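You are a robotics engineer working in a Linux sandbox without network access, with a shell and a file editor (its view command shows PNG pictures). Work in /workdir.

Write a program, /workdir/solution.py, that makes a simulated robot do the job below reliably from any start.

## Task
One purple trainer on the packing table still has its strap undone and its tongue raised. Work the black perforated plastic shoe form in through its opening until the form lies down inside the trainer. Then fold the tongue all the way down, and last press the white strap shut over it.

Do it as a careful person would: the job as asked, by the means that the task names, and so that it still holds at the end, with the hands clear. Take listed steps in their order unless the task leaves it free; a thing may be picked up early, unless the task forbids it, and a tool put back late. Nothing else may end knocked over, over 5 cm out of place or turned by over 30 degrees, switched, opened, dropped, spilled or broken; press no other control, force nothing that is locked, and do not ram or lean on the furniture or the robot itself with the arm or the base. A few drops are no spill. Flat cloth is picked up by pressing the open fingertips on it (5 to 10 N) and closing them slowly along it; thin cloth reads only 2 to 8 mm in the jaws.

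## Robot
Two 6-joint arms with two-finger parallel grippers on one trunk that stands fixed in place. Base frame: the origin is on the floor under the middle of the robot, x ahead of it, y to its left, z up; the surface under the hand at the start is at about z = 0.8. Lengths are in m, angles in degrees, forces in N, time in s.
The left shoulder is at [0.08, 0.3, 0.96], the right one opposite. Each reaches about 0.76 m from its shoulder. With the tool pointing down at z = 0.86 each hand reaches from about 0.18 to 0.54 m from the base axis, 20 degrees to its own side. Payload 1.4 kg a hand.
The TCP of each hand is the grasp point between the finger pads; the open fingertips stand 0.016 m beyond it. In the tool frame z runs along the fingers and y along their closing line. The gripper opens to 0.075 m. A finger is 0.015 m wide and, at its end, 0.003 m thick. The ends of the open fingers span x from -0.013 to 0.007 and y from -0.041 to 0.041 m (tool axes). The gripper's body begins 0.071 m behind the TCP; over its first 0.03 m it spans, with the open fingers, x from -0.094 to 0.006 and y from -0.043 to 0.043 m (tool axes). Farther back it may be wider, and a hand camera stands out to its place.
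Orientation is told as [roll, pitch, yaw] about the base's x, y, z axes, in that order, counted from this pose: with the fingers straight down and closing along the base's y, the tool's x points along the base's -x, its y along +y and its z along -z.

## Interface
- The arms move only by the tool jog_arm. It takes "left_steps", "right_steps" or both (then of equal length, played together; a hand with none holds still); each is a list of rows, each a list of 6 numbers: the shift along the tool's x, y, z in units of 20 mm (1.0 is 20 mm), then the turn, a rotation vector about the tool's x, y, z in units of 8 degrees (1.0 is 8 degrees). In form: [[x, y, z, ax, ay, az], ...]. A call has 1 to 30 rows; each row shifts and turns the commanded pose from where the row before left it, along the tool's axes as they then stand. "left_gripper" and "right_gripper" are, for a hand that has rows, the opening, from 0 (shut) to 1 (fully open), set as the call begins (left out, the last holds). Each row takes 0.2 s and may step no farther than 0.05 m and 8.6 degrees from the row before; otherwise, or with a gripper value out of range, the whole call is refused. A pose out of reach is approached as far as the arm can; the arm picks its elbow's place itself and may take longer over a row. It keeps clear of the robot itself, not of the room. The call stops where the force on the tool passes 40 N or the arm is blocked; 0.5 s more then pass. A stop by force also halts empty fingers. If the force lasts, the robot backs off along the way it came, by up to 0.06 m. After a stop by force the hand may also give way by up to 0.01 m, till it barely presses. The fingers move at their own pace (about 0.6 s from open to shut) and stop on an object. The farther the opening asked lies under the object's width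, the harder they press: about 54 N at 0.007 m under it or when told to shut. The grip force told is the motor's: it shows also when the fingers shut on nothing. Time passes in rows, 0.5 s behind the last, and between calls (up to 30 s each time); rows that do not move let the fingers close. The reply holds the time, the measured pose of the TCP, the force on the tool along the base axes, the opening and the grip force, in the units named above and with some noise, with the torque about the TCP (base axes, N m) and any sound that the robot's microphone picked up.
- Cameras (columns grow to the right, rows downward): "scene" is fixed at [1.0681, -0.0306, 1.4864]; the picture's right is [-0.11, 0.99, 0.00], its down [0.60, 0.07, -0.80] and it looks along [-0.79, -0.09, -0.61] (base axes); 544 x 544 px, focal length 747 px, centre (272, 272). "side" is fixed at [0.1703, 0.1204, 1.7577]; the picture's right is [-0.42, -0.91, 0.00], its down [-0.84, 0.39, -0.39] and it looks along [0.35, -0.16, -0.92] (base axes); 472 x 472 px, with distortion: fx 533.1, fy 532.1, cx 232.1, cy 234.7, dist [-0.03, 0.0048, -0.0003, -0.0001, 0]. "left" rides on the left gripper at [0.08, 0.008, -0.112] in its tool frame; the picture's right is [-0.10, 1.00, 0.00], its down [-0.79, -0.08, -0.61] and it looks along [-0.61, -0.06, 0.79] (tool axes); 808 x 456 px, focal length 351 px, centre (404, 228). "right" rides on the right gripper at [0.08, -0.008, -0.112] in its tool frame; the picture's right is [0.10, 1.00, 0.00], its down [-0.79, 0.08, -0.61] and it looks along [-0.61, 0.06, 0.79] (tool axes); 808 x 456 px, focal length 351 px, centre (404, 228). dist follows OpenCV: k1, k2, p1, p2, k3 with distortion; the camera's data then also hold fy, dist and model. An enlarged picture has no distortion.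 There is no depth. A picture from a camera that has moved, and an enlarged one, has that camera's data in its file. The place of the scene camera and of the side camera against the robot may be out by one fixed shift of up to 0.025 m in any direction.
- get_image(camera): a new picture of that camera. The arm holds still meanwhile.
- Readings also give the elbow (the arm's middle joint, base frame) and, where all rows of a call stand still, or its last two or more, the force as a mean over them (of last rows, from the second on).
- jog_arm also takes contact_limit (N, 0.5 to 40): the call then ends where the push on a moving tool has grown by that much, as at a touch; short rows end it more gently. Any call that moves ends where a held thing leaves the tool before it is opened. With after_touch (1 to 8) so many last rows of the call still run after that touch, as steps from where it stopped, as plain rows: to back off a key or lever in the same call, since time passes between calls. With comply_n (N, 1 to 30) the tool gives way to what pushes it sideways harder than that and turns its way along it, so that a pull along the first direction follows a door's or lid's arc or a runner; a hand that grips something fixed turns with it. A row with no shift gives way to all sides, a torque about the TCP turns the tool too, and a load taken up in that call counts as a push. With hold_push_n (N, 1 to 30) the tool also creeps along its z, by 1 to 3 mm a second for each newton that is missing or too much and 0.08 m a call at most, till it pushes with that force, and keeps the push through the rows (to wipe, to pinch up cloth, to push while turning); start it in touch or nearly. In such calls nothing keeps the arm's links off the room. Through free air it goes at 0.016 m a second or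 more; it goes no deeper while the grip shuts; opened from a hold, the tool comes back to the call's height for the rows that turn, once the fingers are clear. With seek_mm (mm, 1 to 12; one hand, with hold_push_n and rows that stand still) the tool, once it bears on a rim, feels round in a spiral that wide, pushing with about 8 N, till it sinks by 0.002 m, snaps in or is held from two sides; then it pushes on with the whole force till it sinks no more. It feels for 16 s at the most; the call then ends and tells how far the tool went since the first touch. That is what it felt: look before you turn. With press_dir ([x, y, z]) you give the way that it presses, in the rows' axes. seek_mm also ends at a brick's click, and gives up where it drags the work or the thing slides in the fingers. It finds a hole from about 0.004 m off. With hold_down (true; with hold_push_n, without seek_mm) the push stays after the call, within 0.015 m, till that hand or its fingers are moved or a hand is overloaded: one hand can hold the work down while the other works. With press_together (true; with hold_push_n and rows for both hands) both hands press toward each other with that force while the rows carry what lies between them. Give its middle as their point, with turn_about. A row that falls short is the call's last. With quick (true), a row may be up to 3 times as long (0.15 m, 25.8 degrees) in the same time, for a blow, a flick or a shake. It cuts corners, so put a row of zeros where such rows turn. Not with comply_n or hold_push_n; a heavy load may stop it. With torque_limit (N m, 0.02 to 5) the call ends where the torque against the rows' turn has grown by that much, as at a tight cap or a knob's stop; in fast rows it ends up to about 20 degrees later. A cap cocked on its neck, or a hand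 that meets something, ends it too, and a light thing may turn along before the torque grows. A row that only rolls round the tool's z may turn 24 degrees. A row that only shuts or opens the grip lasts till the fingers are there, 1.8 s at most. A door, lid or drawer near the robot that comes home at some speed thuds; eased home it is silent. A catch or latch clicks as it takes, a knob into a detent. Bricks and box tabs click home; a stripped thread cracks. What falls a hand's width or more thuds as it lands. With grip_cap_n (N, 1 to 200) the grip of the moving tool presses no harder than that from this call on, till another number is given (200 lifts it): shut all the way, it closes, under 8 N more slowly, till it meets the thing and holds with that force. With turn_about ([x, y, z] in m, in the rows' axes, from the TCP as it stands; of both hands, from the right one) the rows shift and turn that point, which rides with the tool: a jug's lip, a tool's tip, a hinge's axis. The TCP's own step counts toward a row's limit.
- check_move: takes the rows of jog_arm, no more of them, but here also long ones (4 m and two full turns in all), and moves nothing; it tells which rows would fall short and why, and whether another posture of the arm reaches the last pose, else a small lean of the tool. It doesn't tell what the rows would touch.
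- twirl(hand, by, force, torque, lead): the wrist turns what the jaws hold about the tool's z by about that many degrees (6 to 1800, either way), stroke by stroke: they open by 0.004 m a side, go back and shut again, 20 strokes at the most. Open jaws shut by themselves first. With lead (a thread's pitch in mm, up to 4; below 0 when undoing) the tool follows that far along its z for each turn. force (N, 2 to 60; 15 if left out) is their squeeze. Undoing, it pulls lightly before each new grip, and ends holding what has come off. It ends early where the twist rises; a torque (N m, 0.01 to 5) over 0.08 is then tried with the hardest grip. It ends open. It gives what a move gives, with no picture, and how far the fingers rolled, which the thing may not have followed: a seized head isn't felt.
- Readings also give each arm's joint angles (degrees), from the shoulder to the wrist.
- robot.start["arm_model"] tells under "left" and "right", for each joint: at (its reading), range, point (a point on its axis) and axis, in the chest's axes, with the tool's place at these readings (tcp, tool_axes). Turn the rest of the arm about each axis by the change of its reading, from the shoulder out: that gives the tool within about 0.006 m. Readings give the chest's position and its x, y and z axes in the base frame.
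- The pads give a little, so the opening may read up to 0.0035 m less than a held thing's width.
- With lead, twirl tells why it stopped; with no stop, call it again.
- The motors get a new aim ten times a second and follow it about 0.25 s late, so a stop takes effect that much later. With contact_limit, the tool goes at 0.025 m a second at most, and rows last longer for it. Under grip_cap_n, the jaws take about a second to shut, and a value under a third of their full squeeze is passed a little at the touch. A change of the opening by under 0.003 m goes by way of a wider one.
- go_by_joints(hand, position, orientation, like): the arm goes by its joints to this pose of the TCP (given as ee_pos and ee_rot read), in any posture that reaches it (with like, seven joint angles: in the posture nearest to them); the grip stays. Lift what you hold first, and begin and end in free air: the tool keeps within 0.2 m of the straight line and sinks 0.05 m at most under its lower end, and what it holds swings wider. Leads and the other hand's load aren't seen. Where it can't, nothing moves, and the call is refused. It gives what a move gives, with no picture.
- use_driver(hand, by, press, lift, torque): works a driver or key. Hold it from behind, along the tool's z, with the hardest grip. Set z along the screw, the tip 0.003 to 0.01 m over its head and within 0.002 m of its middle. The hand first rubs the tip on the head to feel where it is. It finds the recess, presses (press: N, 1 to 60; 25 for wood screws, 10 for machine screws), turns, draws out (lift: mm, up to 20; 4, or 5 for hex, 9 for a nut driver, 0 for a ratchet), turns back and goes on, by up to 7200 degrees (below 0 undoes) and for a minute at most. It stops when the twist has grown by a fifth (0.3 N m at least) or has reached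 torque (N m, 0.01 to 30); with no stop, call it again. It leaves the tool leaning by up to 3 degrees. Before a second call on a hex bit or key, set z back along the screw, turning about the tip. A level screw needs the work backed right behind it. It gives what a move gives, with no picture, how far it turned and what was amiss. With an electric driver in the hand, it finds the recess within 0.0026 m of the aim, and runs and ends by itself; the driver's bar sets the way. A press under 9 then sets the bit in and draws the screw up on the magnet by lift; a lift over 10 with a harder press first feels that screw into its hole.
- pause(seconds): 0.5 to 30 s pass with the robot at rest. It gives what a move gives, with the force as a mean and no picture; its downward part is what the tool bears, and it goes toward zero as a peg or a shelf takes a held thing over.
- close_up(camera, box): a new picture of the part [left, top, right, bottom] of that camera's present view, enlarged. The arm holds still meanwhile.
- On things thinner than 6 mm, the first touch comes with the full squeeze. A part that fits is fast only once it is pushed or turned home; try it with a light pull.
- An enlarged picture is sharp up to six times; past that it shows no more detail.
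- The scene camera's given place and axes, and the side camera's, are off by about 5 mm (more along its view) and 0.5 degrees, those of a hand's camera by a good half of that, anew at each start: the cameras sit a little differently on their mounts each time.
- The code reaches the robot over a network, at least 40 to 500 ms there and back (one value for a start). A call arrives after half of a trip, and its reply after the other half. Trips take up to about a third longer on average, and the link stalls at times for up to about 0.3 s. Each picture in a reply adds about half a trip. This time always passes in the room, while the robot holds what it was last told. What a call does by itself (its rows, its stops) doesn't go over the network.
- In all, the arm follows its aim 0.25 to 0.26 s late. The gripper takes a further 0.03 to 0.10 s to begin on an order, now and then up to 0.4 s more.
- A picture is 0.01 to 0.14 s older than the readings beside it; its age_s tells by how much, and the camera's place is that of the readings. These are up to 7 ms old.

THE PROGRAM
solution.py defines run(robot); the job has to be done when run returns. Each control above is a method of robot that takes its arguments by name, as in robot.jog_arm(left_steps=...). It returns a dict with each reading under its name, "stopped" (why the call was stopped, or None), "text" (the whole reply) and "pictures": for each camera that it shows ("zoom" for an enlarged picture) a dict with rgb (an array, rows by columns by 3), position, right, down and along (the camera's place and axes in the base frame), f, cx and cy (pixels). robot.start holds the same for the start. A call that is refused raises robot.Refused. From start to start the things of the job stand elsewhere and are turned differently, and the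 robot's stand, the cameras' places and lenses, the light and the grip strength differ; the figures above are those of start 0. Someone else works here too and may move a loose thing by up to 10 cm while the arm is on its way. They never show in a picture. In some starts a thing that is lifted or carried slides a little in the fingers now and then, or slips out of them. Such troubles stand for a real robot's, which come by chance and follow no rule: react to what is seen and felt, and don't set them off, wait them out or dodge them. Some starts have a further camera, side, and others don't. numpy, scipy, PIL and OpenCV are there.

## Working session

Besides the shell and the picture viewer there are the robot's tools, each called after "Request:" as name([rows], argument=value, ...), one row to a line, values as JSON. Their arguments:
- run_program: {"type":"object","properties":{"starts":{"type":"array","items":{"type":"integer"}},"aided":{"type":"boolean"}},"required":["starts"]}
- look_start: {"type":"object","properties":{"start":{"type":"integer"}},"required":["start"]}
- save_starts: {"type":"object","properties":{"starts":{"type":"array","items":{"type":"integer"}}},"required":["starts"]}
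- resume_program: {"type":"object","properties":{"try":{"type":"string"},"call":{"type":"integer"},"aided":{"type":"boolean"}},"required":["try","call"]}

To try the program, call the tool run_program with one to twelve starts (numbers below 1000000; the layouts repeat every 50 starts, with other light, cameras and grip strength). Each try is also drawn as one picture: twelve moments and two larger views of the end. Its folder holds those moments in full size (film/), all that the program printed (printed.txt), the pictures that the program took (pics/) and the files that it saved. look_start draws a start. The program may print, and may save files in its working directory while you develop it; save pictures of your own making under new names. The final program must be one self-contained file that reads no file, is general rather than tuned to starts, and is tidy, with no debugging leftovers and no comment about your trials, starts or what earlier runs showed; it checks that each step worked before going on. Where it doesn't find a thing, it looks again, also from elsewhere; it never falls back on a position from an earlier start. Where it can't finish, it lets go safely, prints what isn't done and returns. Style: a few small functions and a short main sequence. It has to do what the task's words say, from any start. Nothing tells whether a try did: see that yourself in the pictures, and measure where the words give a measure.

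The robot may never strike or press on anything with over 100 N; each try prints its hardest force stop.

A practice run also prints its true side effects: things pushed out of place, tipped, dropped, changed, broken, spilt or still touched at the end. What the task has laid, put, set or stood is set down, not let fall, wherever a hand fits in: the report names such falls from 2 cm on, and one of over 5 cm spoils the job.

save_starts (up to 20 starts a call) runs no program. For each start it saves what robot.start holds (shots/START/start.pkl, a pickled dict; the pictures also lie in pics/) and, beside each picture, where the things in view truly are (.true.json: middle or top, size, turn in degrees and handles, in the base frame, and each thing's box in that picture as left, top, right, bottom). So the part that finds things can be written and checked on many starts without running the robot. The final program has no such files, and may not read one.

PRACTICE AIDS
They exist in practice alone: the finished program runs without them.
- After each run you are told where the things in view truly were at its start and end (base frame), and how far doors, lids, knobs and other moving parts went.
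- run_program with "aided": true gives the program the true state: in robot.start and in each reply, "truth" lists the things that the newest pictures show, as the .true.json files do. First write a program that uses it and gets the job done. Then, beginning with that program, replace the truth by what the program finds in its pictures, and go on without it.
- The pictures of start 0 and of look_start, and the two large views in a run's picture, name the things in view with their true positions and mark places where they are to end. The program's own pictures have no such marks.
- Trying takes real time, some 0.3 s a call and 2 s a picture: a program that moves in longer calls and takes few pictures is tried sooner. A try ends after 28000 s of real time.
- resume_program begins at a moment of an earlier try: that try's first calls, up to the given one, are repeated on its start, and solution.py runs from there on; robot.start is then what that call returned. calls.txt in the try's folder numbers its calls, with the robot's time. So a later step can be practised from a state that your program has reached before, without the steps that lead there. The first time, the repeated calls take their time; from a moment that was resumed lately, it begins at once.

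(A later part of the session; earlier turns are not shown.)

View /workdir/pics/m_scene.png

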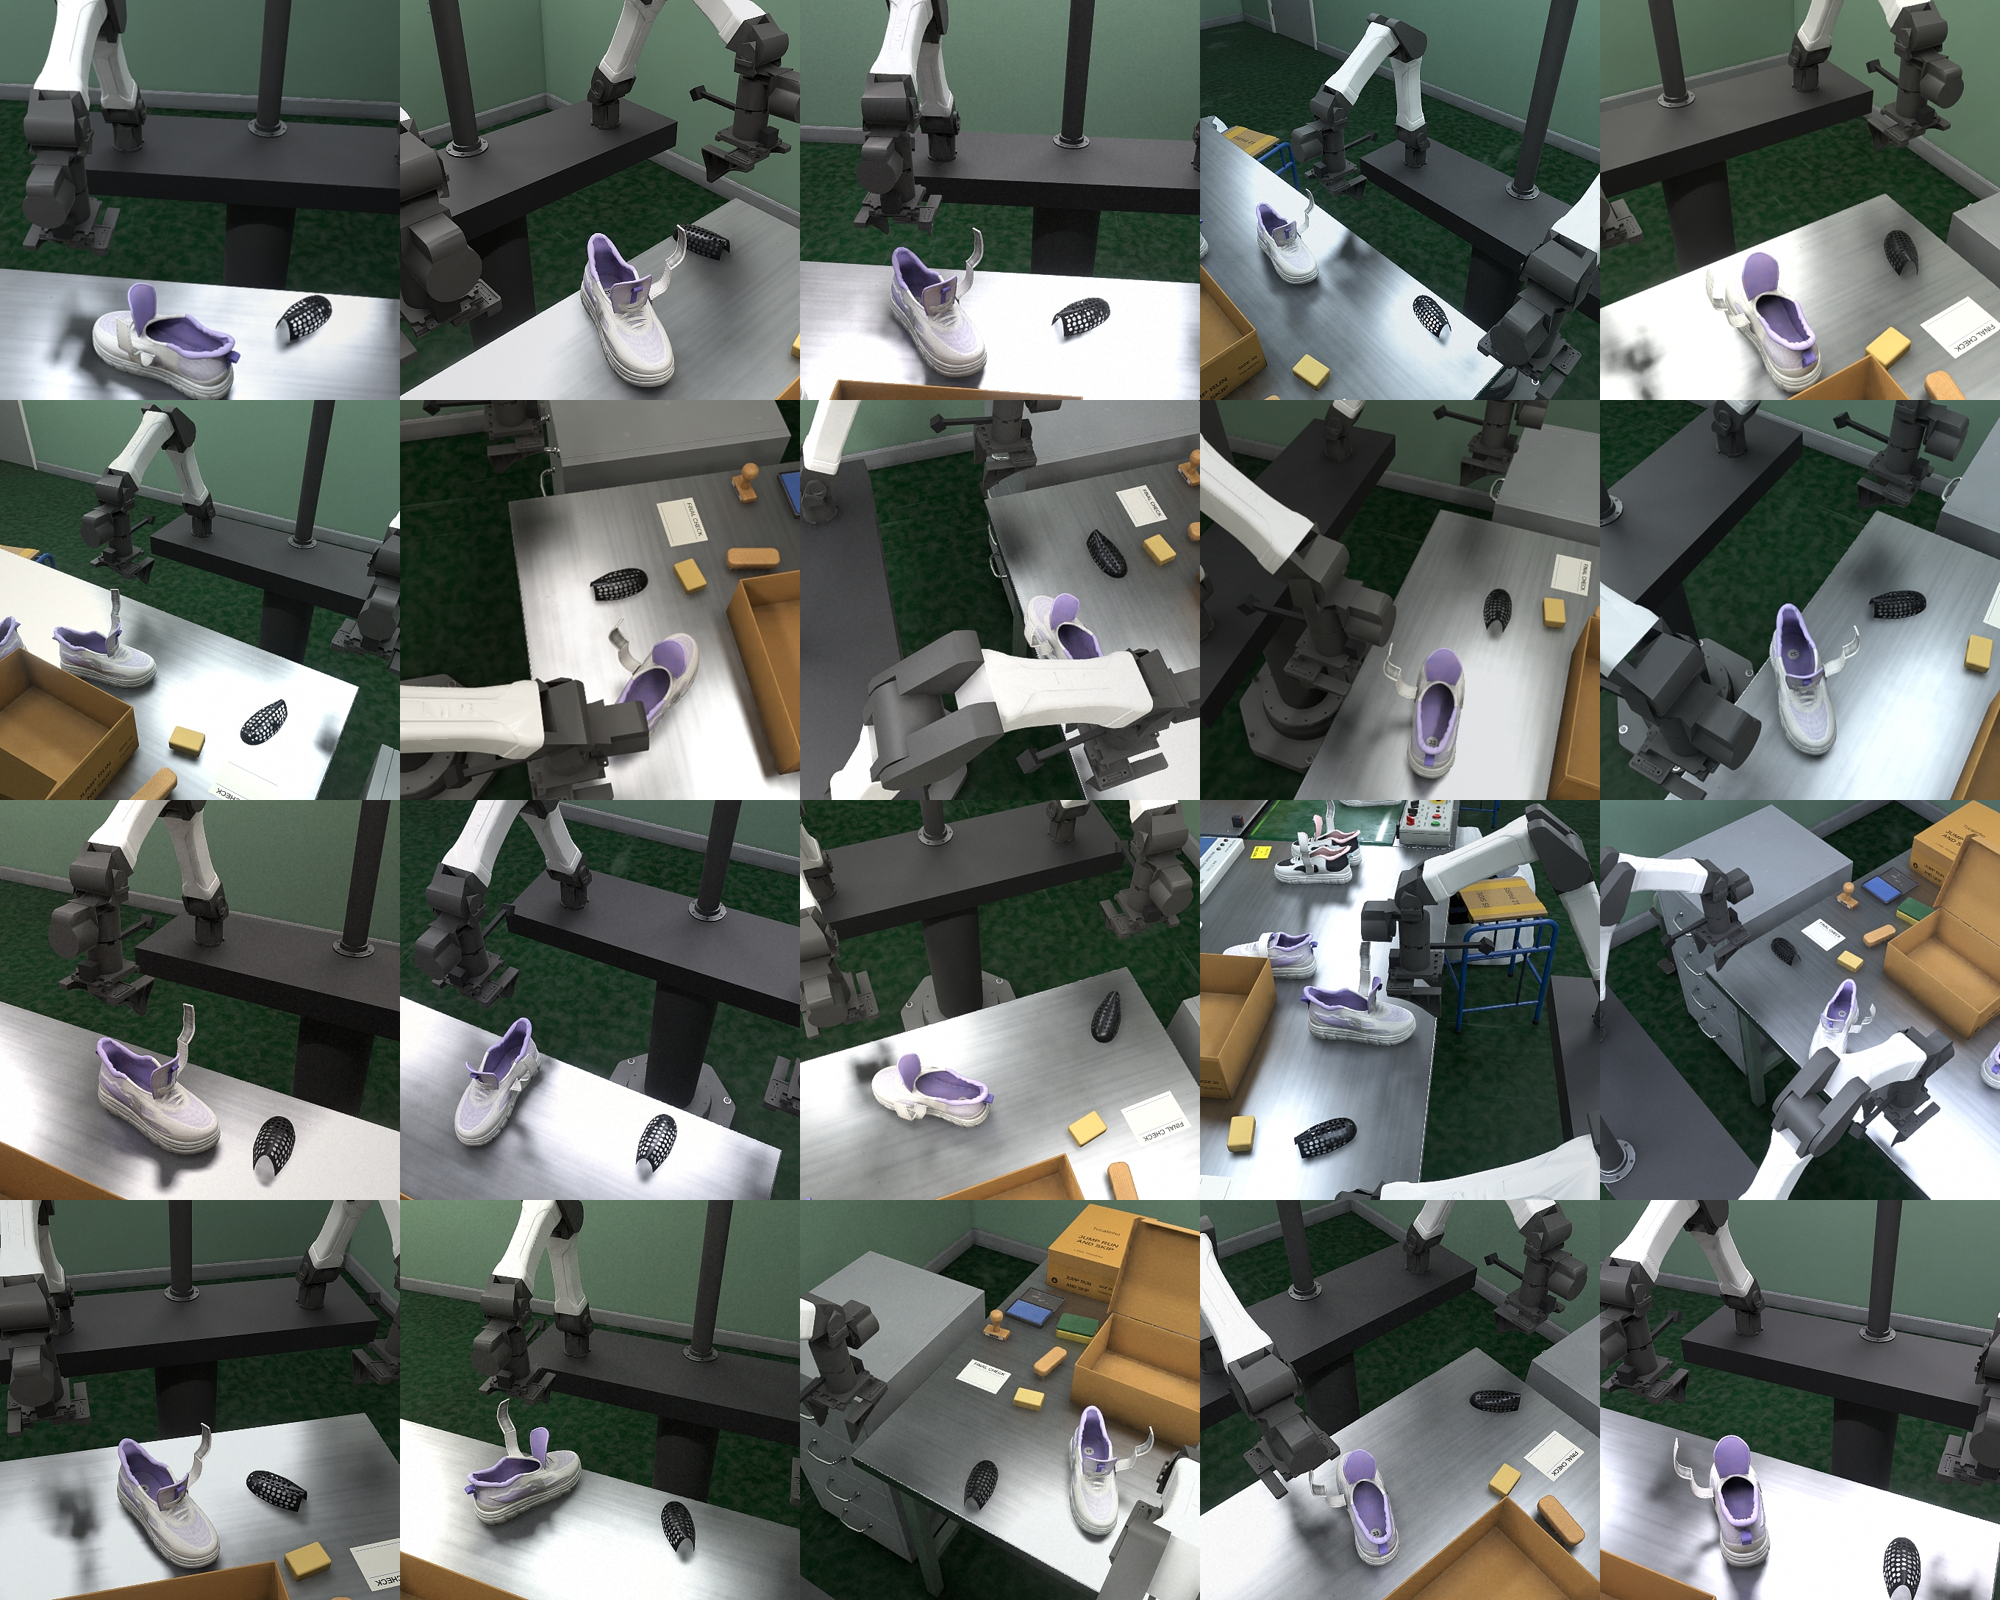

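View /workdir/pics/m_side.png

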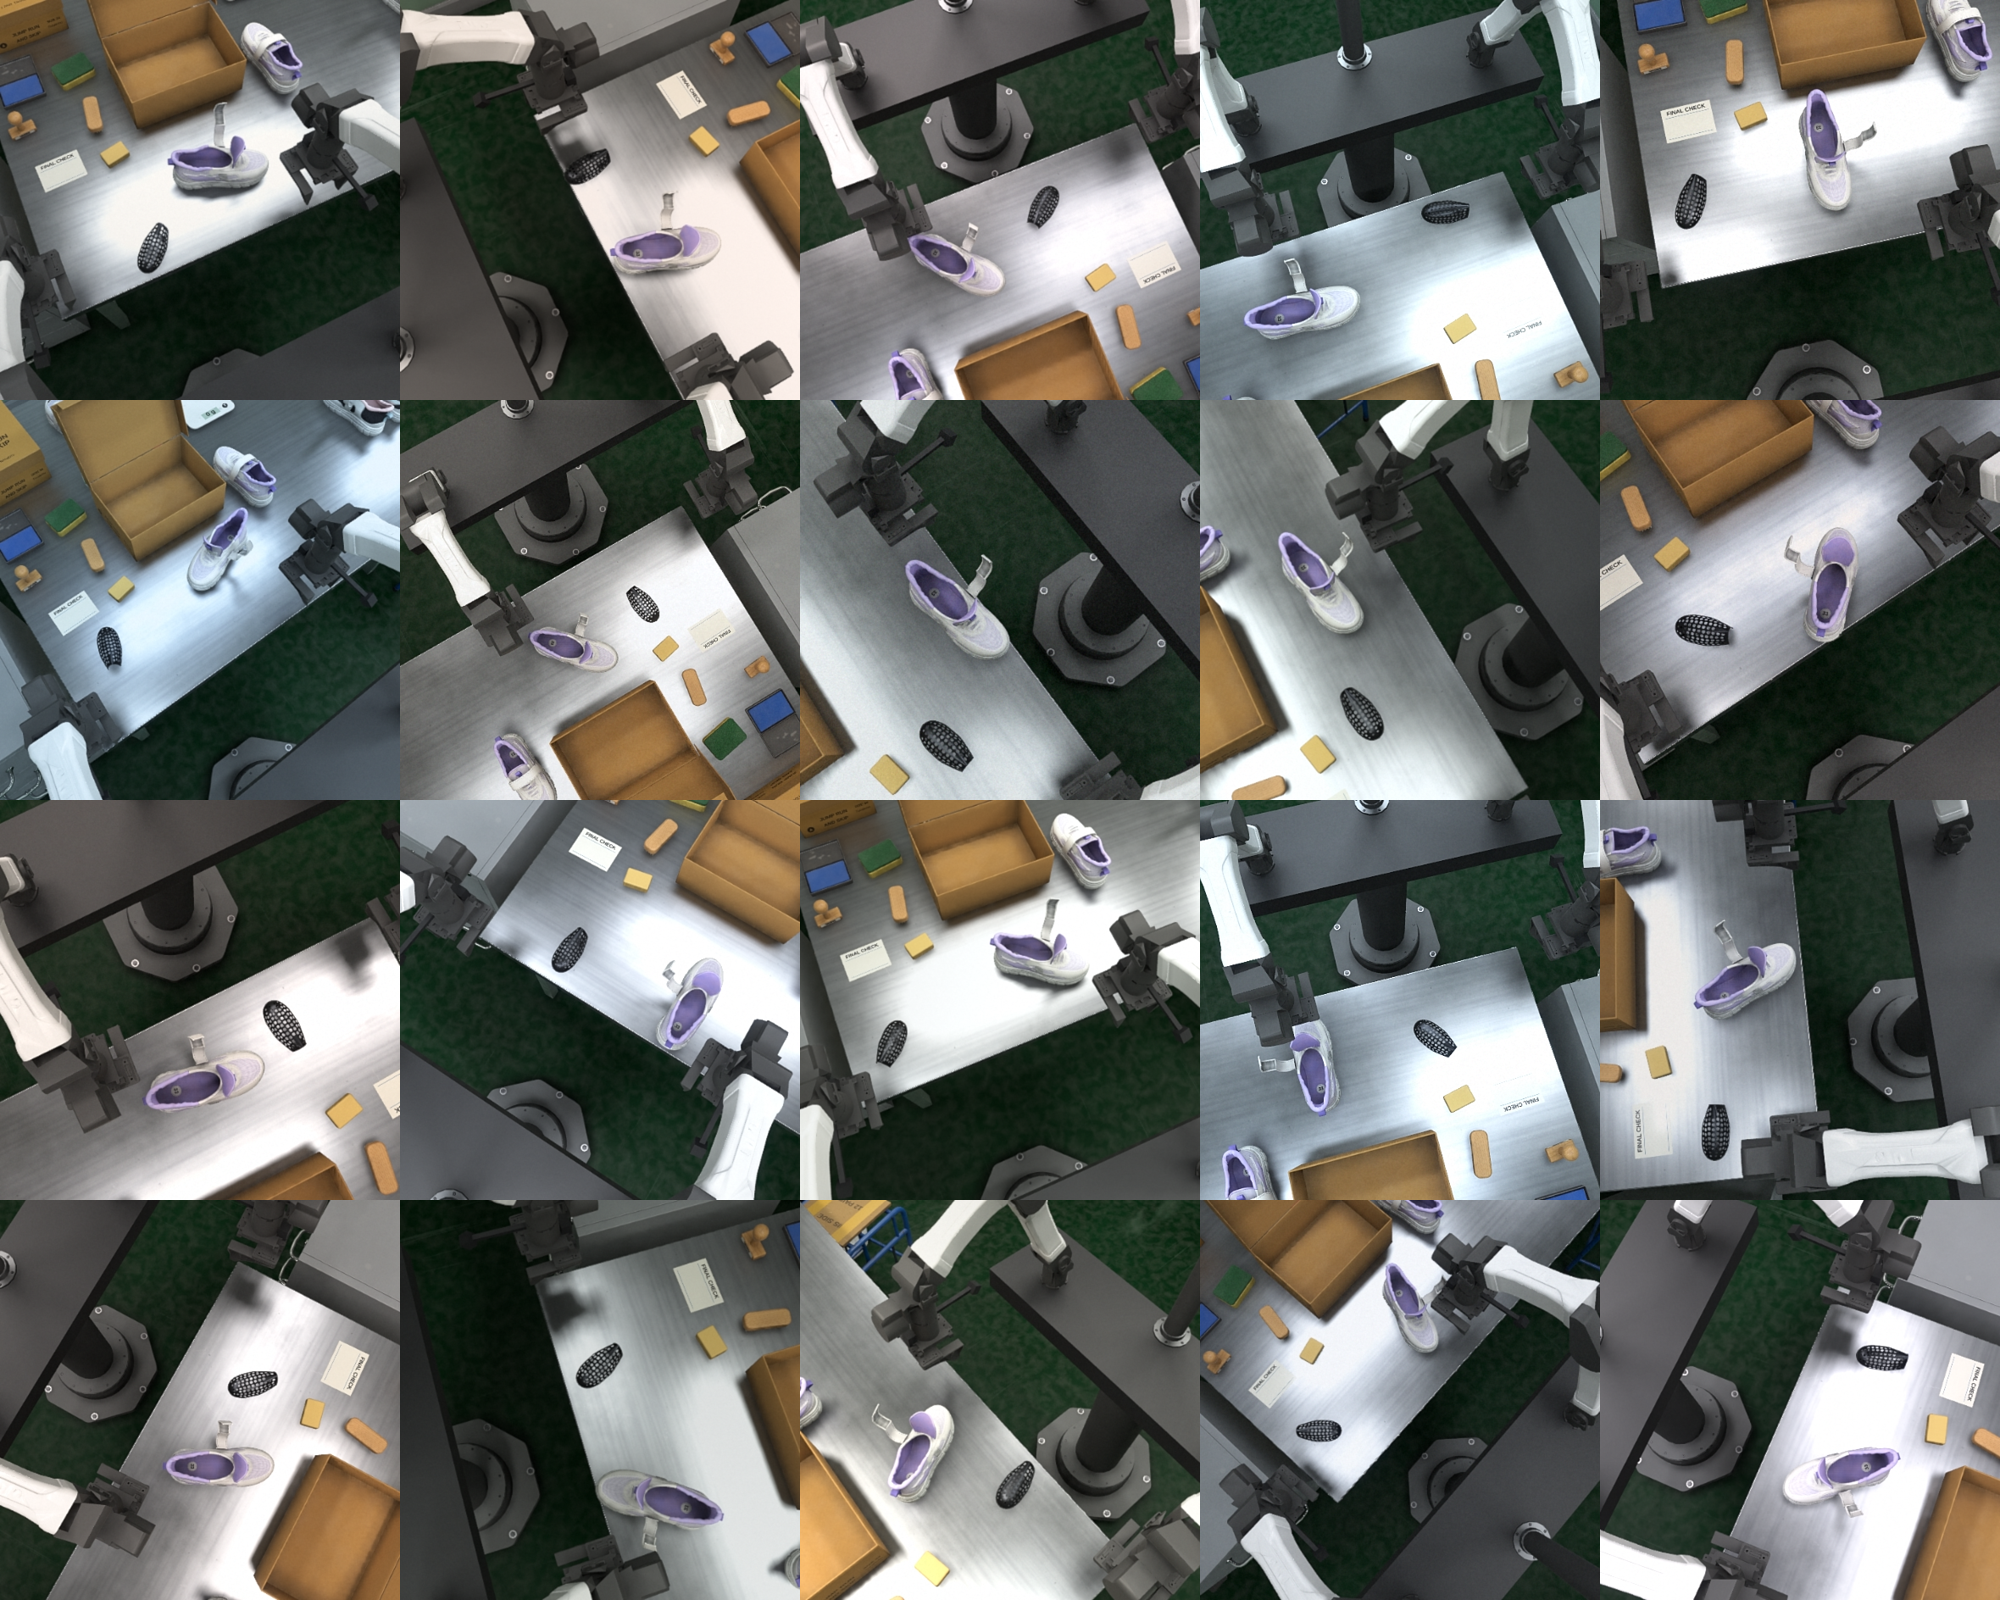

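```bash
cd /workdir; cat > solution.py <<'E'
import numpy as np, pickle
def proj(p,P):
    d=np.asarray(P)-p['position']; z=d@p['along']
    return np.array([p['cx']+p['f']*(d@p['right'])/z,p['cy']+p['f']*(d@p['down'])/z]),z
def run(robot):
    s=robot.start
    print(s['truth'])
    tr=s['truth']
    if isinstance(tr,dict): tr=tr['things']
    out=[]
    for name,r in (('right trainer',0.135),('form',0.07)):
        t=[t for t in tr if name in t['name']][0]
        for cam in ('scene','side'):
            p=s['pictures'][cam]
            c,z=proj(p,np.array(t['centre'])+[0,0,0.01*(r>0.1)]); h=r*p['f']/z
            try:
                o=robot.close_up(camera=cam,box=[int(c[0]-h),int(c[1]-h),int(c[0]+h),int(c[1]+h)])
            except robot.Refused as e:
                print('refused',e); continue
            print(o['text']); print({k:(v if k!='rgb' else v.shape) for k,v in o['pictures']['zoom'].items()}, list(o))
            out.append((name,cam,o['pictures']['zoom'],tr))
    pickle.dump(out,open('z.pkl','wb'))
E
```

```text
(no output)
```

Request:
run_program(starts=[0,2,13,19], aided=true)

```text
start 0: the program ran to its end; ended at 1 s after 4 calls; force stops 0; side effects: none; picture: runs/002_start0/film.png
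truly, at the start (base frame, m): small shoe form middle [0.459, 0.069, 0.818], turned 46.0 degrees; small purple right trainer middle [0.567, -0.144, 0.852], turned 160.0 degrees; shoe tongue middle [0.555, -0.175, 0.903], turned to 75.0 degrees (shut 0.0, open 75.0); hook-and-loop strap middle [0.622, -0.168, 0.882], turned to 88.0 degrees (shut 0.0, open 88.0); outer side of the collar middle [0.552, -0.103, 0.871], turned to -0.0 degrees (shut 0.0, open 28.0); inner side of the collar middle [0.605, -0.122, 0.871], turned to -0.0 degrees (shut 0.0, open 28.0); strap end middle [0.641, -0.175, 0.936], turned to 70.4 degrees (shut 0.0, open 70.0); check card middle [0.73, 0.19, 0.8], turned -88.0 degrees; outer side of the collar middle [0.765, -0.379, 0.871], turned to -0.0 degrees (shut 0.0, open 28.0); inner side of the collar middle [0.77, -0.435, 0.871], turned to -0.0 degrees (shut 0.0, open 28.0); crepe rubber block middle [0.71, 0.06, 0.81], turned -78.0 degrees; strap end middle [0.802, -0.373, 0.869], turned to -0.0 degrees (shut 0.0, open 70.0); shoe tongue middle [0.797, -0.405, 0.879], turned to -0.0 degrees (shut 0.0, open 75.0); small purple left trainer middle [0.801, -0.405, 0.852], turned -86.0 degrees; hook-and-loop strap middle [0.805, -0.422, 0.883], turned to -0.0 degrees (shut 0.0, open 88.0); top drawer middle [0.662, 0.58, 0.661], slid to 0.0 (shut 0.0, open 0.415)
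truly, at the end (base frame, m): small shoe form middle [0.459, 0.069, 0.818], turned 46.0 degrees; small purple right trainer middle [0.567, -0.144, 0.852], turned 160.0 degrees; shoe tongue middle [0.555, -0.175, 0.903], turned to 75.0 degrees (shut 0.0, open 75.0); hook-and-loop strap middle [0.622, -0.168, 0.882], turned to 88.0 degrees (shut 0.0, open 88.0); outer side of the collar middle [0.552, -0.103, 0.871], turned to -0.0 degrees (shut 0.0, open 28.0); inner side of the collar middle [0.605, -0.122, 0.871], turned to -0.0 degrees (shut 0.0, open 28.0); strap end middle [0.641, -0.175, 0.936], turned to 70.4 degrees (shut 0.0, open 70.0); check card middle [0.73, 0.19, 0.8], turned -88.0 degrees; outer side of the collar middle [0.765, -0.379, 0.871], turned to -0.0 degrees (shut 0.0, open 28.0); inner side of the collar middle [0.77, -0.435, 0.871], turned to -0.0 degrees (shut 0.0, open 28.0); crepe rubber block middle [0.71, 0.06, 0.81], turned -78.0 degrees; strap end middle [0.802, -0.373, 0.869], turned to -0.0 degrees (shut 0.0, open 70.0); shoe tongue middle [0.797, -0.405, 0.879], turned to -0.0 degrees (shut 0.0, open 75.0); small purple left trainer middle [0.801, -0.405, 0.852], turned -86.0 degrees; hook-and-loop strap middle [0.805, -0.422, 0.883], turned to -0.0 degrees (shut 0.0, open 88.0); top drawer middle [0.662, 0.58, 0.661], slid to 0.0 (shut 0.0, open 0.415)
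truly, parts that move: shoe tongue turns from 0 (shut) to 75 (open) degrees: 75 at the start, 75 to 75 on the way, 75 at the end; hook-and-loop strap turns from 0 (shut) to 88 (open) degrees: 88 at the start, 88 to 88 on the way, 88 at the end; outer side of the collar turns from 0 (shut) to 28 (open) degrees: -0 at the start, -0 to -0 on the way, -0 at the end; inner side of the collar turns from 0 (shut) to 28 (open) degrees: -0 at the start, -0 to -0 on the way, -0 at the end; strap end turns from 0 (shut) to 70 (open) degrees: 70.4 at the start, 70.4 to 70.4 on the way, 70.4 at the end; outer side of the collar turns from 0 (shut) to 28 (open) degrees: -0 at the start, -0 to -0 on the way, -0 at the end; inner side of the collar turns from 0 (shut) to 28 (open) degrees: -0 at the start, -0 to -0 on the way, -0 at the end; strap end turns from 0 (shut) to 70 (open) degrees: -0 at the start, -0 to -0 on the way, -0 at the end
 {'name': 'inner side of the collar', 'centre': [0.77, -0.435, 0.871], 'moves': 'turns', 'axis': [1.0, -0.02, -0.09], 'pivot': [0.776, -0.439, 0.856], 'now': -0.0, 'shut_open': [0.0, 28.0]}, {'name': 'crepe rubber block', 'centre': [0.71, 0.06, 0.81], 'size': [0.06, 0.04, 0.022], 'yaw': -78.0, 'tilt': 0, 'foot_top_z': [0.799, 0.821]}, {'name': 'strap end', 'centre': [0.802, -0.373, 0.869], 'moves': 'turns', 'axis': [1.0, 0.07, 0.0], 'pivot': [0.804, -0.396, 0.89], 'now': -0.0, 'shut_open': [0.0, 70.0]}, {'name': 'shoe tongue', 'centre': [0.797, -0.405, 0.879], 'handles': [[0.776, -0.406, 0.894]], 'moves': 'turns', 'axis': [-0.07, 1.0, 0.0], 'pivot': [0.831, -0.402, 0.866], 'now': -0.0, 'shut_open': [0.0, 75.0]}, {'name': 'small purple left trainer', 'centre': [0.801, -0.405, 0.852], 'size': [0.085, 0.231, 0.104], 'yaw': -86.0, 'tilt': 0, 'foot_top_z':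 [0.799, 0.904]}, {'name': 'hook-and-loop strap', 'centre': [0.805, -0.422, 0.883], 'handles': [[0.804, -0.404, 0.89]], 'moves': 'turns', 'axis': [1.0, 0.07, 0.0], 'pivot': [0.807, -0.443, 0.86], 'now': -0.0, 'shut_open': [0.0, 88.0]}, {'name': 'top drawer', 'centre': [0.662, 0.58, 0.661], 'handles': [[0.48, 0.58, 0.687]], 'moves': 'slides', 'axis': [-1.0, 0.0, 0.0], 'now': 0.0, 'shut_open': [0.0, 0.415]}]
refused 578 is not a number from 0 to 544
3.29 times; it has an f, cx and cy of its own
{'position': array([0.1703, 0.1204, 1.7577]), 'right': array([-0.4213, -0.9069,  0.    ]), 'down': array([-0.8363,  0.3884, -0.387 ]), 'along': array([ 0.351 , -0.163 , -0.9221]), 'f': 1752.9, 'cx': 111.0, 'cy': 391.9, 'age_s': 0.031, 'rgb': (472, 472, 3)} ['stopped', 'text', '3.29 times; it has an f, cx and cy of its own', 'truth', 'pictures']
4.57 times; it has an f, cx and cy of its own
{'position': array([ 1.0681, -0.0306,  1.4864]), 'right': array([-0.1082,  0.9941,  0.    ]), 'down': array([ 0.6029,  0.0656, -0.7951]), 'along': array([-0.7904, -0.086 , -0.6065]), 'f': 3416.3, 'cx': -365.7, 'cy': -388.6, 'age_s': 0.038, 'rgb': (544, 544, 3)} ['stopped', 'text', '4.57 times; it has an f, cx and cy of its own', 'truth', 'pictures']
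6.12 times; it has an f, cx and cy of its own
{'position': array([0.1703, 0.1204, 1.7577]), 'right': array([-0.4213, -0.9069,  0.    ]), 'down': array([-0.8363,  0.3884, -0.387 ]), 'along': array([ 0.351 , -0.163 , -0.9221]), 'f': 3264.4, 'cx': 491.0, 'cy': -103.9, 'age_s': 0.036, 'rgb': (472, 472, 3)} ['stopped', 'text', '6.12 times; it has an f, cx and cy of its own', 'truth', 'pictures']

start 2: the program ran to its end; ended at 2 s after 4 calls; force stops 0; side effects: none; picture: runs/002_start2/film.png
truly, at the start (base frame, m): small shoe form middle [0.509, 0.006, 0.818], turned 39.0 degrees; small purple right trainer middle [0.563, -0.23, 0.852], turned -50.0 degrees; shoe tongue middle [0.589, -0.209, 0.903], turned to 75.0 degrees (shut 0.0, open 75.0); hook-and-loop strap middle [0.527, -0.182, 0.882], turned to 88.0 degrees (shut 0.0, open 88.0); inner side of the collar middle [0.52, -0.23, 0.871], turned to -0.0 degrees (shut 0.0, open 28.0); outer side of the collar middle [0.556, -0.273, 0.871], turned to -0.0 degrees (shut 0.0, open 28.0); strap end middle [0.514, -0.167, 0.936], turned to 70.4 degrees (shut 0.0, open 70.0); check card middle [0.73, 0.19, 0.8], turned -88.0 degrees; outer side of the collar middle [0.765, -0.379, 0.871], turned to -0.0 degrees (shut 0.0, open 28.0); inner side of the collar middle [0.77, -0.435, 0.871], turned to -0.0 degrees (shut 0.0, open 28.0); crepe rubber block middle [0.71, 0.06, 0.81], turned -78.0 degrees; strap end middle [0.802, -0.373, 0.869], turned to -0.0 degrees (shut 0.0, open 70.0); shoe tongue middle [0.797, -0.405, 0.879], turned to -0.0 degrees (shut 0.0, open 75.0); small purple left trainer middle [0.801, -0.405, 0.852], turned -86.0 degrees; top drawer middle [0.662, 0.58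, 0.661], slid to 0.0 (shut 0.0, open 0.415)
truly, at the end (base frame, m): small shoe form middle [0.509, 0.006, 0.818], turned 39.0 degrees; small purple right trainer middle [0.563, -0.23, 0.852], turned -50.0 degrees; shoe tongue middle [0.589, -0.209, 0.903], turned to 75.0 degrees (shut 0.0, open 75.0); hook-and-loop strap middle [0.527, -0.182, 0.882], turned to 88.0 degrees (shut 0.0, open 88.0); inner side of the collar middle [0.52, -0.23, 0.871], turned to -0.0 degrees (shut 0.0, open 28.0); outer side of the collar middle [0.556, -0.273, 0.871], turned to -0.0 degrees (shut 0.0, open 28.0); strap end middle [0.514, -0.167, 0.936], turned to 70.4 degrees (shut 0.0, open 70.0); check card middle [0.73, 0.19, 0.8], turned -88.0 degrees; outer side of the collar middle [0.765, -0.379, 0.871], turned to -0.0 degrees (shut 0.0, open 28.0); inner side of the collar middle [0.77, -0.435, 0.871], turned to -0.0 degrees (shut 0.0, open 28.0); crepe rubber block middle [0.71, 0.06, 0.81], turned -78.0 degrees; strap end middle [0.802, -0.373, 0.869], turned to -0.0 degrees (shut 0.0, open 70.0); shoe tongue middle [0.797, -0.405, 0.879], turned to -0.0 degrees (shut 0.0, open 75.0); small purple left trainer middle [0.801, -0.405, 0.852], turned -86.0 degrees; top drawer middle [0.662, 0.58, 0.661], slid to 0.0 (shut 0.0, open 0.415)
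truly, parts that move: shoe tongue turns from 0 (shut) to 75 (open) degrees: 75 at the start, 75 to 75 on the way, 75 at the end; hook-and-loop strap turns from 0 (shut) to 88 (open) degrees: 88 at the start, 88 to 88 on the way, 88 at the end; inner side of the collar turns from 0 (shut) to 28 (open) degrees: -0 at the start, -0 to -0 on the way, -0 at the end; outer side of the collar turns from 0 (shut) to 28 (open) degrees: -0 at the start, -0 to -0 on the way, -0 at the end; strap end turns from 0 (shut) to 70 (open) degrees: 70.4 at the start, 70.4 to 70.4 on the way, 70.4 at the end; outer side of the collar turns from 0 (shut) to 28 (open) degrees: -0 at the start, -0 to -0 on the way, -0 at the end; inner side of the collar turns from 0 (shut) to 28 (open) degrees: -0 at the start, -0 to -0 on the way, -0 at the end; strap end turns from 0 (shut) to 70 (open) degrees: -0 at the start, -0 to -0 on the way, -0 at the end
oot_top_z': [0.799, 0.8]}, {'name': 'outer side of the collar', 'centre': [0.765, -0.379, 0.871], 'moves': 'turns', 'axis': [-0.98, -0.16, 0.09], 'pivot': [0.771, -0.374, 0.856], 'now': -0.0, 'shut_open': [0.0, 28.0]}, {'name': 'inner side of the collar', 'centre': [0.77, -0.435, 0.871], 'moves': 'turns', 'axis': [1.0, -0.02, -0.09], 'pivot': [0.776, -0.439, 0.856], 'now': -0.0, 'shut_open': [0.0, 28.0]}, {'name': 'crepe rubber block', 'centre': [0.71, 0.06, 0.81], 'size': [0.06, 0.04, 0.022], 'yaw': -78.0, 'tilt': 0, 'foot_top_z': [0.799, 0.821]}, {'name': 'strap end', 'centre': [0.802, -0.373, 0.869], 'moves': 'turns', 'axis': [1.0, 0.07, 0.0], 'pivot': [0.804, -0.396, 0.89], 'now': -0.0, 'shut_open': [0.0, 70.0]}, {'name': 'shoe tongue', 'centre': [0.797, -0.405, 0.879], 'handles': [[0.776, -0.406, 0.894]], 'moves': 'turns', 'axis': [-0.07, 1.0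, 0.0], 'pivot': [0.831, -0.402, 0.866], 'now': -0.0, 'shut_open': [0.0, 75.0]}, {'name': 'small purple left trainer', 'centre': [0.801, -0.405, 0.852], 'size': [0.085, 0.231, 0.104], 'yaw': -86.0, 'tilt': 0, 'foot_top_z': [0.799, 0.904]}, {'name': 'top drawer', 'centre': [0.662, 0.58, 0.661], 'handles': [[0.48, 0.58, 0.687]], 'moves': 'slides', 'axis': [-1.0, 0.0, 0.0], 'now': 0.0, 'shut_open': [0.0, 0.415]}]
refused 545 is not a number from 0 to 544
3.19 times; it has an f, cx and cy of its own
{'position': array([ 0.6246, -0.1717,  1.8167]), 'right': array([0.3697, 0.9291, 0.    ]), 'down': array([ 0.9126, -0.3632, -0.1877]), 'along': array([-0.1744,  0.0694, -0.9822]), 'f': 1637.5, 'cx': 372.3, 'cy': -13.7, 'age_s': 0.035, 'rgb': (472, 472, 3)} ['stopped', 'text', '3.19 times; it has an f, cx and cy of its own', 'truth', 'pictures']
4.57 times; it has an f, cx and cy of its own
{'position': array([ 1.1798, -0.0986,  1.4364]), 'right': array([-0.0833,  0.9965,  0.    ]), 'down': array([ 0.5142,  0.043 , -0.8566]), 'along': array([-0.8536, -0.0713, -0.516 ]), 'f': 3416.3, 'cx': -345.1, 'cy': -457.1, 'age_s': 0.047, 'rgb': (544, 544, 3)} ['stopped', 'text', '4.57 times; it has an f, cx and cy of its own', 'truth', 'pictures']
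6.64 times; it has an f, cx and cy of its own
{'position': array([ 0.6246, -0.1717,  1.8167]), 'right': array([0.3697, 0.9291, 0.    ]), 'down': array([ 0.9126, -0.3632, -0.1877]), 'along': array([-0.1744,  0.0694, -0.9822]), 'f': 3409.6, 'cx': -172.2, 'cy': 180.5, 'age_s': 0.085, 'rgb': (472, 472, 3)} ['stopped', 'text', '6.64 times; it has an f, cx and cy of its own', 'truth', 'pictures']

start 13: the program ran to its end; ended at 2 s after 4 calls; force stops 0; side effects: none; picture: runs/002_start13/film.png
truly, at the start (base frame, m): small shoe form middle [0.565, -0.005, 0.818], turned 127.0 degrees; small purple right trainer middle [0.557, -0.276, 0.852], turned 90.0 degrees; shoe tongue middle [0.524, -0.275, 0.903], turned to 75.0 degrees (shut 0.0, open 75.0); hook-and-loop strap middle [0.554, -0.335, 0.882], turned to 88.0 degrees (shut 0.0, open 88.0); strap end middle [0.554, -0.356, 0.936], turned to 70.4 degrees (shut 0.0, open 70.0); inner side of the collar middle [0.591, -0.303, 0.871], turned to -0.0 degrees (shut 0.0, open 28.0); outer side of the collar middle [0.59, -0.247, 0.871], turned to -0.0 degrees (shut 0.0, open 28.0); check card middle [0.73, 0.14, 0.8], turned -88.0 degrees; outer side of the collar middle [0.765, -0.429, 0.871], turned to -0.0 degrees (shut 0.0, open 28.0); inner side of the collar middle [0.77, -0.485, 0.871], turned to -0.0 degrees (shut 0.0, open 28.0); top drawer middle [0.662, 0.53, 0.661], slid to 0.0 (shut 0.0, open 0.415); strap end middle [0.802, -0.423, 0.869], turned to -0.0 degrees (shut 0.0, open 70.0); shoe tongue middle [0.797, -0.455, 0.879], turned to -0.0 degrees (shut 0.0, open 75.0); small purple left trainer middle [0.801, -0.455, 0.852], turned -86.0 degrees; crepe rubber block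 middle [0.71, 0.01, 0.81], turned -78.0 degrees; hook-and-loop strap middle [0.805, -0.472, 0.883], turned to -0.0 degrees (shut 0.0, open 88.0)
truly, at the end (base frame, m): small shoe form middle [0.565, -0.005, 0.818], turned 127.0 degrees; small purple right trainer middle [0.557, -0.276, 0.852], turned 90.0 degrees; shoe tongue middle [0.524, -0.275, 0.903], turned to 75.0 degrees (shut 0.0, open 75.0); hook-and-loop strap middle [0.554, -0.335, 0.882], turned to 88.0 degrees (shut 0.0, open 88.0); strap end middle [0.554, -0.356, 0.936], turned to 70.4 degrees (shut 0.0, open 70.0); inner side of the collar middle [0.591, -0.303, 0.871], turned to -0.0 degrees (shut 0.0, open 28.0); outer side of the collar middle [0.59, -0.247, 0.871], turned to -0.0 degrees (shut 0.0, open 28.0); check card middle [0.73, 0.14, 0.8], turned -88.0 degrees; outer side of the collar middle [0.765, -0.429, 0.871], turned to -0.0 degrees (shut 0.0, open 28.0); inner side of the collar middle [0.77, -0.485, 0.871], turned to -0.0 degrees (shut 0.0, open 28.0); top drawer middle [0.662, 0.53, 0.661], slid to 0.0 (shut 0.0, open 0.415); strap end middle [0.802, -0.423, 0.869], turned to -0.0 degrees (shut 0.0, open 70.0); shoe tongue middle [0.797, -0.455, 0.879], turned to -0.0 degrees (shut 0.0, open 75.0); small purple left trainer middle [0.801, -0.455, 0.852], turned -86.0 degrees; crepe rubber block middle [0.71, 0.01, 0.81], turned -78.0 degrees; hook-and-loop strap middle [0.805, -0.472, 0.883], turned to -0.0 degrees (shut 0.0, open 88.0)
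truly, parts that move: shoe tongue turns from 0 (shut) to 75 (open) degrees: 75 at the start, 75 to 75 on the way, 75 at the end; hook-and-loop strap turns from 0 (shut) to 88 (open) degrees: 88 at the start, 88 to 88 on the way, 88 at the end; strap end turns from 0 (shut) to 70 (open) degrees: 70.4 at the start, 70.4 to 70.4 on the way, 70.4 at the end; inner side of the collar turns from 0 (shut) to 28 (open) degrees: -0 at the start, -0 to -0 on the way, -0 at the end; outer side of the collar turns from 0 (shut) to 28 (open) degrees: -0 at the start, -0 to -0 on the way, -0 at the end; outer side of the collar turns from 0 (shut) to 28 (open) degrees: -0 at the start, -0 to -0 on the way, -0 at the end; inner side of the collar turns from 0 (shut) to 28 (open) degrees: -0 at the start, -0 to -0 on the way, -0 at the end; top drawer slides from 0 (shut) to 415 (open) mm: 0 at the start, 0 to 0 on the way, 0 at the end
en': [0.0, 0.415]}, {'name': 'strap end', 'centre': [0.802, -0.423, 0.869], 'moves': 'turns', 'axis': [1.0, 0.07, 0.0], 'pivot': [0.804, -0.446, 0.89], 'now': -0.0, 'shut_open': [0.0, 70.0]}, {'name': 'shoe tongue', 'centre': [0.797, -0.455, 0.879], 'handles': [[0.776, -0.456, 0.894]], 'moves': 'turns', 'axis': [-0.07, 1.0, 0.0], 'pivot': [0.831, -0.452, 0.866], 'now': -0.0, 'shut_open': [0.0, 75.0]}, {'name': 'small purple left trainer', 'centre': [0.801, -0.455, 0.852], 'size': [0.085, 0.231, 0.104], 'yaw': -86.0, 'tilt': 0, 'foot_top_z': [0.799, 0.904]}, {'name': 'crepe rubber block', 'centre': [0.71, 0.01, 0.81], 'size': [0.06, 0.04, 0.022], 'yaw': -78.0, 'tilt': 0, 'foot_top_z': [0.799, 0.821]}, {'name': 'hook-and-loop strap', 'centre': [0.805, -0.472, 0.883], 'handles': [[0.804, -0.454, 0.89]], 'moves': 'turns', 'axis': [1.0, 0.07, 0.0], 'pivot':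 [0.807, -0.493, 0.86], 'now': -0.0, 'shut_open': [0.0, 88.0]}]
2.94 times; it has an f, cx and cy of its own
{'position': array([0.3787, 0.5159, 1.5909]), 'right': array([-0.9923, -0.1241,  0.    ]), 'down': array([-0.0809,  0.6466, -0.7585]), 'along': array([ 0.0941, -0.7526, -0.6517]), 'f': 2180.2, 'cx': 430.8, 'cy': 220.5, 'age_s': 0.115, 'rgb': (544, 544, 3)} ['stopped', 'text', '2.94 times; it has an f, cx and cy of its own', 'truth', 'pictures']
3.10 times; it has an f, cx and cy of its own
{'position': array([ 0.7043, -0.144 ,  1.7768]), 'right': array([0.2524, 0.9676, 0.    ]), 'down': array([ 0.935 , -0.2439, -0.2576]), 'along': array([-0.2493,  0.065 , -0.9662]), 'f': 1581.4, 'cx': 524.6, 'cy': 11.5, 'age_s': 0.096, 'rgb': (472, 472, 3)} ['stopped', 'text', '3.10 times; it has an f, cx and cy of its own', 'truth', 'pictures']
4.77 times; it has an f, cx and cy of its own
{'position': array([0.3787, 0.5159, 1.5909]), 'right': array([-0.9923, -0.1241,  0.    ]), 'down': array([-0.0809,  0.6466, -0.7585]), 'along': array([ 0.0941, -0.7526, -0.6517]), 'f': 3538.0, 'cx': 739.6, 'cy': -634.7, 'age_s': 0.103, 'rgb': (544, 544, 3)} ['stopped', 'text', '4.77 times; it has an f, cx and cy of its own', 'truth', 'pictures']
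6.35 times; it has an f, cx and cy of its own
{'position': array([ 0.7043, -0.144 ,  1.7768]), 'right': array([0.2524, 0.9676, 0.    ]), 'down': array([ 0.935 , -0.2439, -0.2576]), 'along': array([-0.2493,  0.065 , -0.9662]), 'f': 3240.8, 'cx': -94.3, 'cy': -40.2, 'age_s': 0.095, 'rgb': (472, 472, 3)} ['stopped', 'text', '6.35 times; it has an f, cx and cy of its own', 'truth', 'pictures']

start 19: the program ran to its end; ended at 2 s after 4 calls; force stops 0; side effects: none; picture: runs/002_start19/film.png
truly, at the start (base frame, m): small shoe form middle [0.549, 0.218, 0.818], turned 103.0 degrees; small purple right trainer middle [0.555, -0.058, 0.852], turned 127.0 degrees; shoe tongue middle [0.528, -0.077, 0.903], turned to 75.0 degrees (shut 0.0, open 75.0); hook-and-loop strap middle [0.589, -0.107, 0.882], turned to 88.0 degrees (shut 0.0, open 88.0); strap end middle [0.601, -0.123, 0.936], turned to 70.4 degrees (shut 0.0, open 70.0); inner side of the collar middle [0.599, -0.059, 0.871], turned to -0.0 degrees (shut 0.0, open 28.0); outer side of the collar middle [0.564, -0.014, 0.871], turned to -0.0 degrees (shut 0.0, open 28.0); check card middle [0.73, 0.24, 0.8], turned -88.0 degrees; crepe rubber block middle [0.71, 0.11, 0.81], turned -78.0 degrees
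truly, at the end (base frame, m): small shoe form middle [0.549, 0.218, 0.818], turned 103.0 degrees; small purple right trainer middle [0.555, -0.058, 0.852], turned 127.0 degrees; shoe tongue middle [0.528, -0.077, 0.903], turned to 75.0 degrees (shut 0.0, open 75.0); hook-and-loop strap middle [0.589, -0.107, 0.882], turned to 88.0 degrees (shut 0.0, open 88.0); strap end middle [0.601, -0.123, 0.936], turned to 70.4 degrees (shut 0.0, open 70.0); inner side of the collar middle [0.599, -0.059, 0.871], turned to -0.0 degrees (shut 0.0, open 28.0); outer side of the collar middle [0.564, -0.014, 0.871], turned to -0.0 degrees (shut 0.0, open 28.0); check card middle [0.73, 0.24, 0.8], turned -88.0 degrees; crepe rubber block middle [0.71, 0.11, 0.81], turned -78.0 degrees
truly, parts that move: shoe tongue turns from 0 (shut) to 75 (open) degrees: 75 at the start, 75 to 75 on the way, 75 at the end; hook-and-loop strap turns from 0 (shut) to 88 (open) degrees: 88 at the start, 88 to 88 on the way, 88 at the end; strap end turns from 0 (shut) to 70 (open) degrees: 70.4 at the start, 70.4 to 70.4 on the way, 70.4 at the end; inner side of the collar turns from 0 (shut) to 28 (open) degrees: -0 at the start, -0 to -0 on the way, -0 at the end; outer side of the collar turns from 0 (shut) to 28 (open) degrees: -0 at the start, -0 to -0 on the way, -0 at the end
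: [0.8, 0.6, 0.0], 'pivot': [0.576, -0.089, 0.86], 'now': 88.0, 'shut_open': [0.0, 88.0]}, {'name': 'strap end', 'centre': [0.601, -0.123, 0.936], 'moves': 'turns', 'axis': [0.8, 0.6, 0.0], 'pivot': [0.592, -0.112, 0.908], 'now': 70.4, 'shut_open': [0.0, 70.0]}, {'name': 'inner side of the collar', 'centre': [0.599, -0.059, 0.871], 'moves': 'turns', 'axis': [0.74, 0.67, 0.09], 'pivot': [0.596, -0.067, 0.856], 'now': -0.0, 'shut_open': [0.0, 28.0]}, {'name': 'outer side of the collar', 'centre': [0.564, -0.014, 0.871], 'moves': 'turns', 'axis': [-0.85, -0.53, -0.09], 'pivot': [0.557, -0.014, 0.856], 'now': -0.0, 'shut_open': [0.0, 28.0]}, {'name': 'check card', 'centre': [0.73, 0.24, 0.8], 'size': [0.105, 0.074, 0.0], 'yaw': -88.0, 'tilt': 0, 'foot_top_z': [0.799, 0.8]}, {'name': 'crepe rubber block', 'centre': [0.71, 0.11, 0.81], 'size': [0.06, 0.04, 0.022], 'yaw': -78.0, 'tilt': 0, 'foot_top_z': [0.799, 0.821]}]
2.43 times; it has an f, cx and cy of its own
{'position': array([1.0576, 0.2766, 1.4547]), 'right': array([-0.4014,  0.9159,  0.    ]), 'down': array([ 0.5374,  0.2355, -0.8098]), 'along': array([-0.7417, -0.325 , -0.5867]), 'f': 1668.9, 'cx': 483.3, 'cy': 9.7, 'age_s': 0.022, 'rgb': (544, 544, 3)} ['stopped', 'text', '2.43 times; it has an f, cx and cy of its own', 'truth', 'pictures']
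2.82 times; it has an f, cx and cy of its own
{'position': array([ 0.5208, -0.1801,  1.7709]), 'right': array([0.922 , 0.3872, 0.    ]), 'down': array([ 0.3727, -0.8876, -0.2708]), 'along': array([-0.1048,  0.2497, -0.9626]), 'f': 1563.4, 'cx': 100.0, 'cy': -26.3, 'age_s': 0.048, 'rgb': (472, 472, 3)} ['stopped', 'text', '2.82 times; it has an f, cx and cy of its own', 'truth', 'pictures']
4.35 times; it has an f, cx and cy of its own
{'position': array([1.0576, 0.2766, 1.4547]), 'right': array([-0.4014,  0.9159,  0.    ]), 'down': array([ 0.5374,  0.2355, -0.8098]), 'along': array([-0.7417, -0.325 , -0.5867]), 'f': 2990.7, 'cx': -309.0, 'cy': -613.6, 'age_s': 0.034, 'rgb': (544, 544, 3)} ['stopped', 'text', '4.35 times; it has an f, cx and cy of its own', 'truth', 'pictures']
6.18 times; it has an f, cx and cy of its own
{'position': array([ 0.5208, -0.1801,  1.7709]), 'right': array([0.922 , 0.3872, 0.    ]), 'down': array([ 0.3727, -0.8876, -0.2708]), 'along': array([-0.1048,  0.2497, -0.9626]), 'f': 3425.1, 'cx': -370.4, 'cy': 525.8, 'age_s': 0.027, 'rgb': (472, 472, 3)} ['stopped', 'text', '6.18 times; it has an f, cx and cy of its own', 'truth', 'pictures']
```

```bash
cd /workdir; ls; 
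```

```text
pics
runs
shots
solution.py
start0
summ.py
```

```bash
cd /workdir; ls -R runs/002_start19; cat > mont.py <<'E'
import sys
from PIL import Image, ImageDraw
def mont(files,out,cols=4,size=(480,480),label=True):
    rows=(len(files)+cols-1)//cols
    W=Image.new('RGB',(cols*size[0],rows*size[1]))
    for i,f in enumerate(files):
        im=Image.open(f).convert('RGB') if isinstance(f,str) else Image.fromarray(f)
        k=min(size[0]/im.width,size[1]/im.height); im=im.resize((int(im.width*k),int(im.height*k)),Image.LANCZOS)
        if label and isinstance(f,str): ImageDraw.Draw(im).text((3,3),f.replace('runs/','').replace('/pics',''),fill=(255,255,0))
        W.paste(im,((i%cols)*size[0],(i//cols)*size[1]))
    W.save(out)
if __name__=='__main__':
    mont(sys.argv[5:],sys.argv[1],int(sys.argv[2]),(int(sys.argv[3]),int(sys.argv[4])))
E
python3 mont.py pics/a.png 4 480 480 runs/002_start*/pics/*zoom*.png
```

```text
runs/002_start19:
calls.txt
film
film.png
pics
printed.txt
solution.py
z.pkl

runs/002_start19/film:
00_0s.png
01_0s.png
02_0s.png
03_0s.png
04_0s.png
05_0s.png
06_2s.png
07_2s.png
08_2s.png
09_2s.png
10_2s.png
11_2s.png

runs/002_start19/pics:
000_left.json
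000_left.png
000_right.json
000_right.png
000_scene.json
000_scene.png
000_side.json
000_side.png
001_zoom.json
001_zoom.png
002_zoom.json
002_zoom.png
003_zoom.json
003_zoom.png
004_zoom.json
004_zoom.png
```

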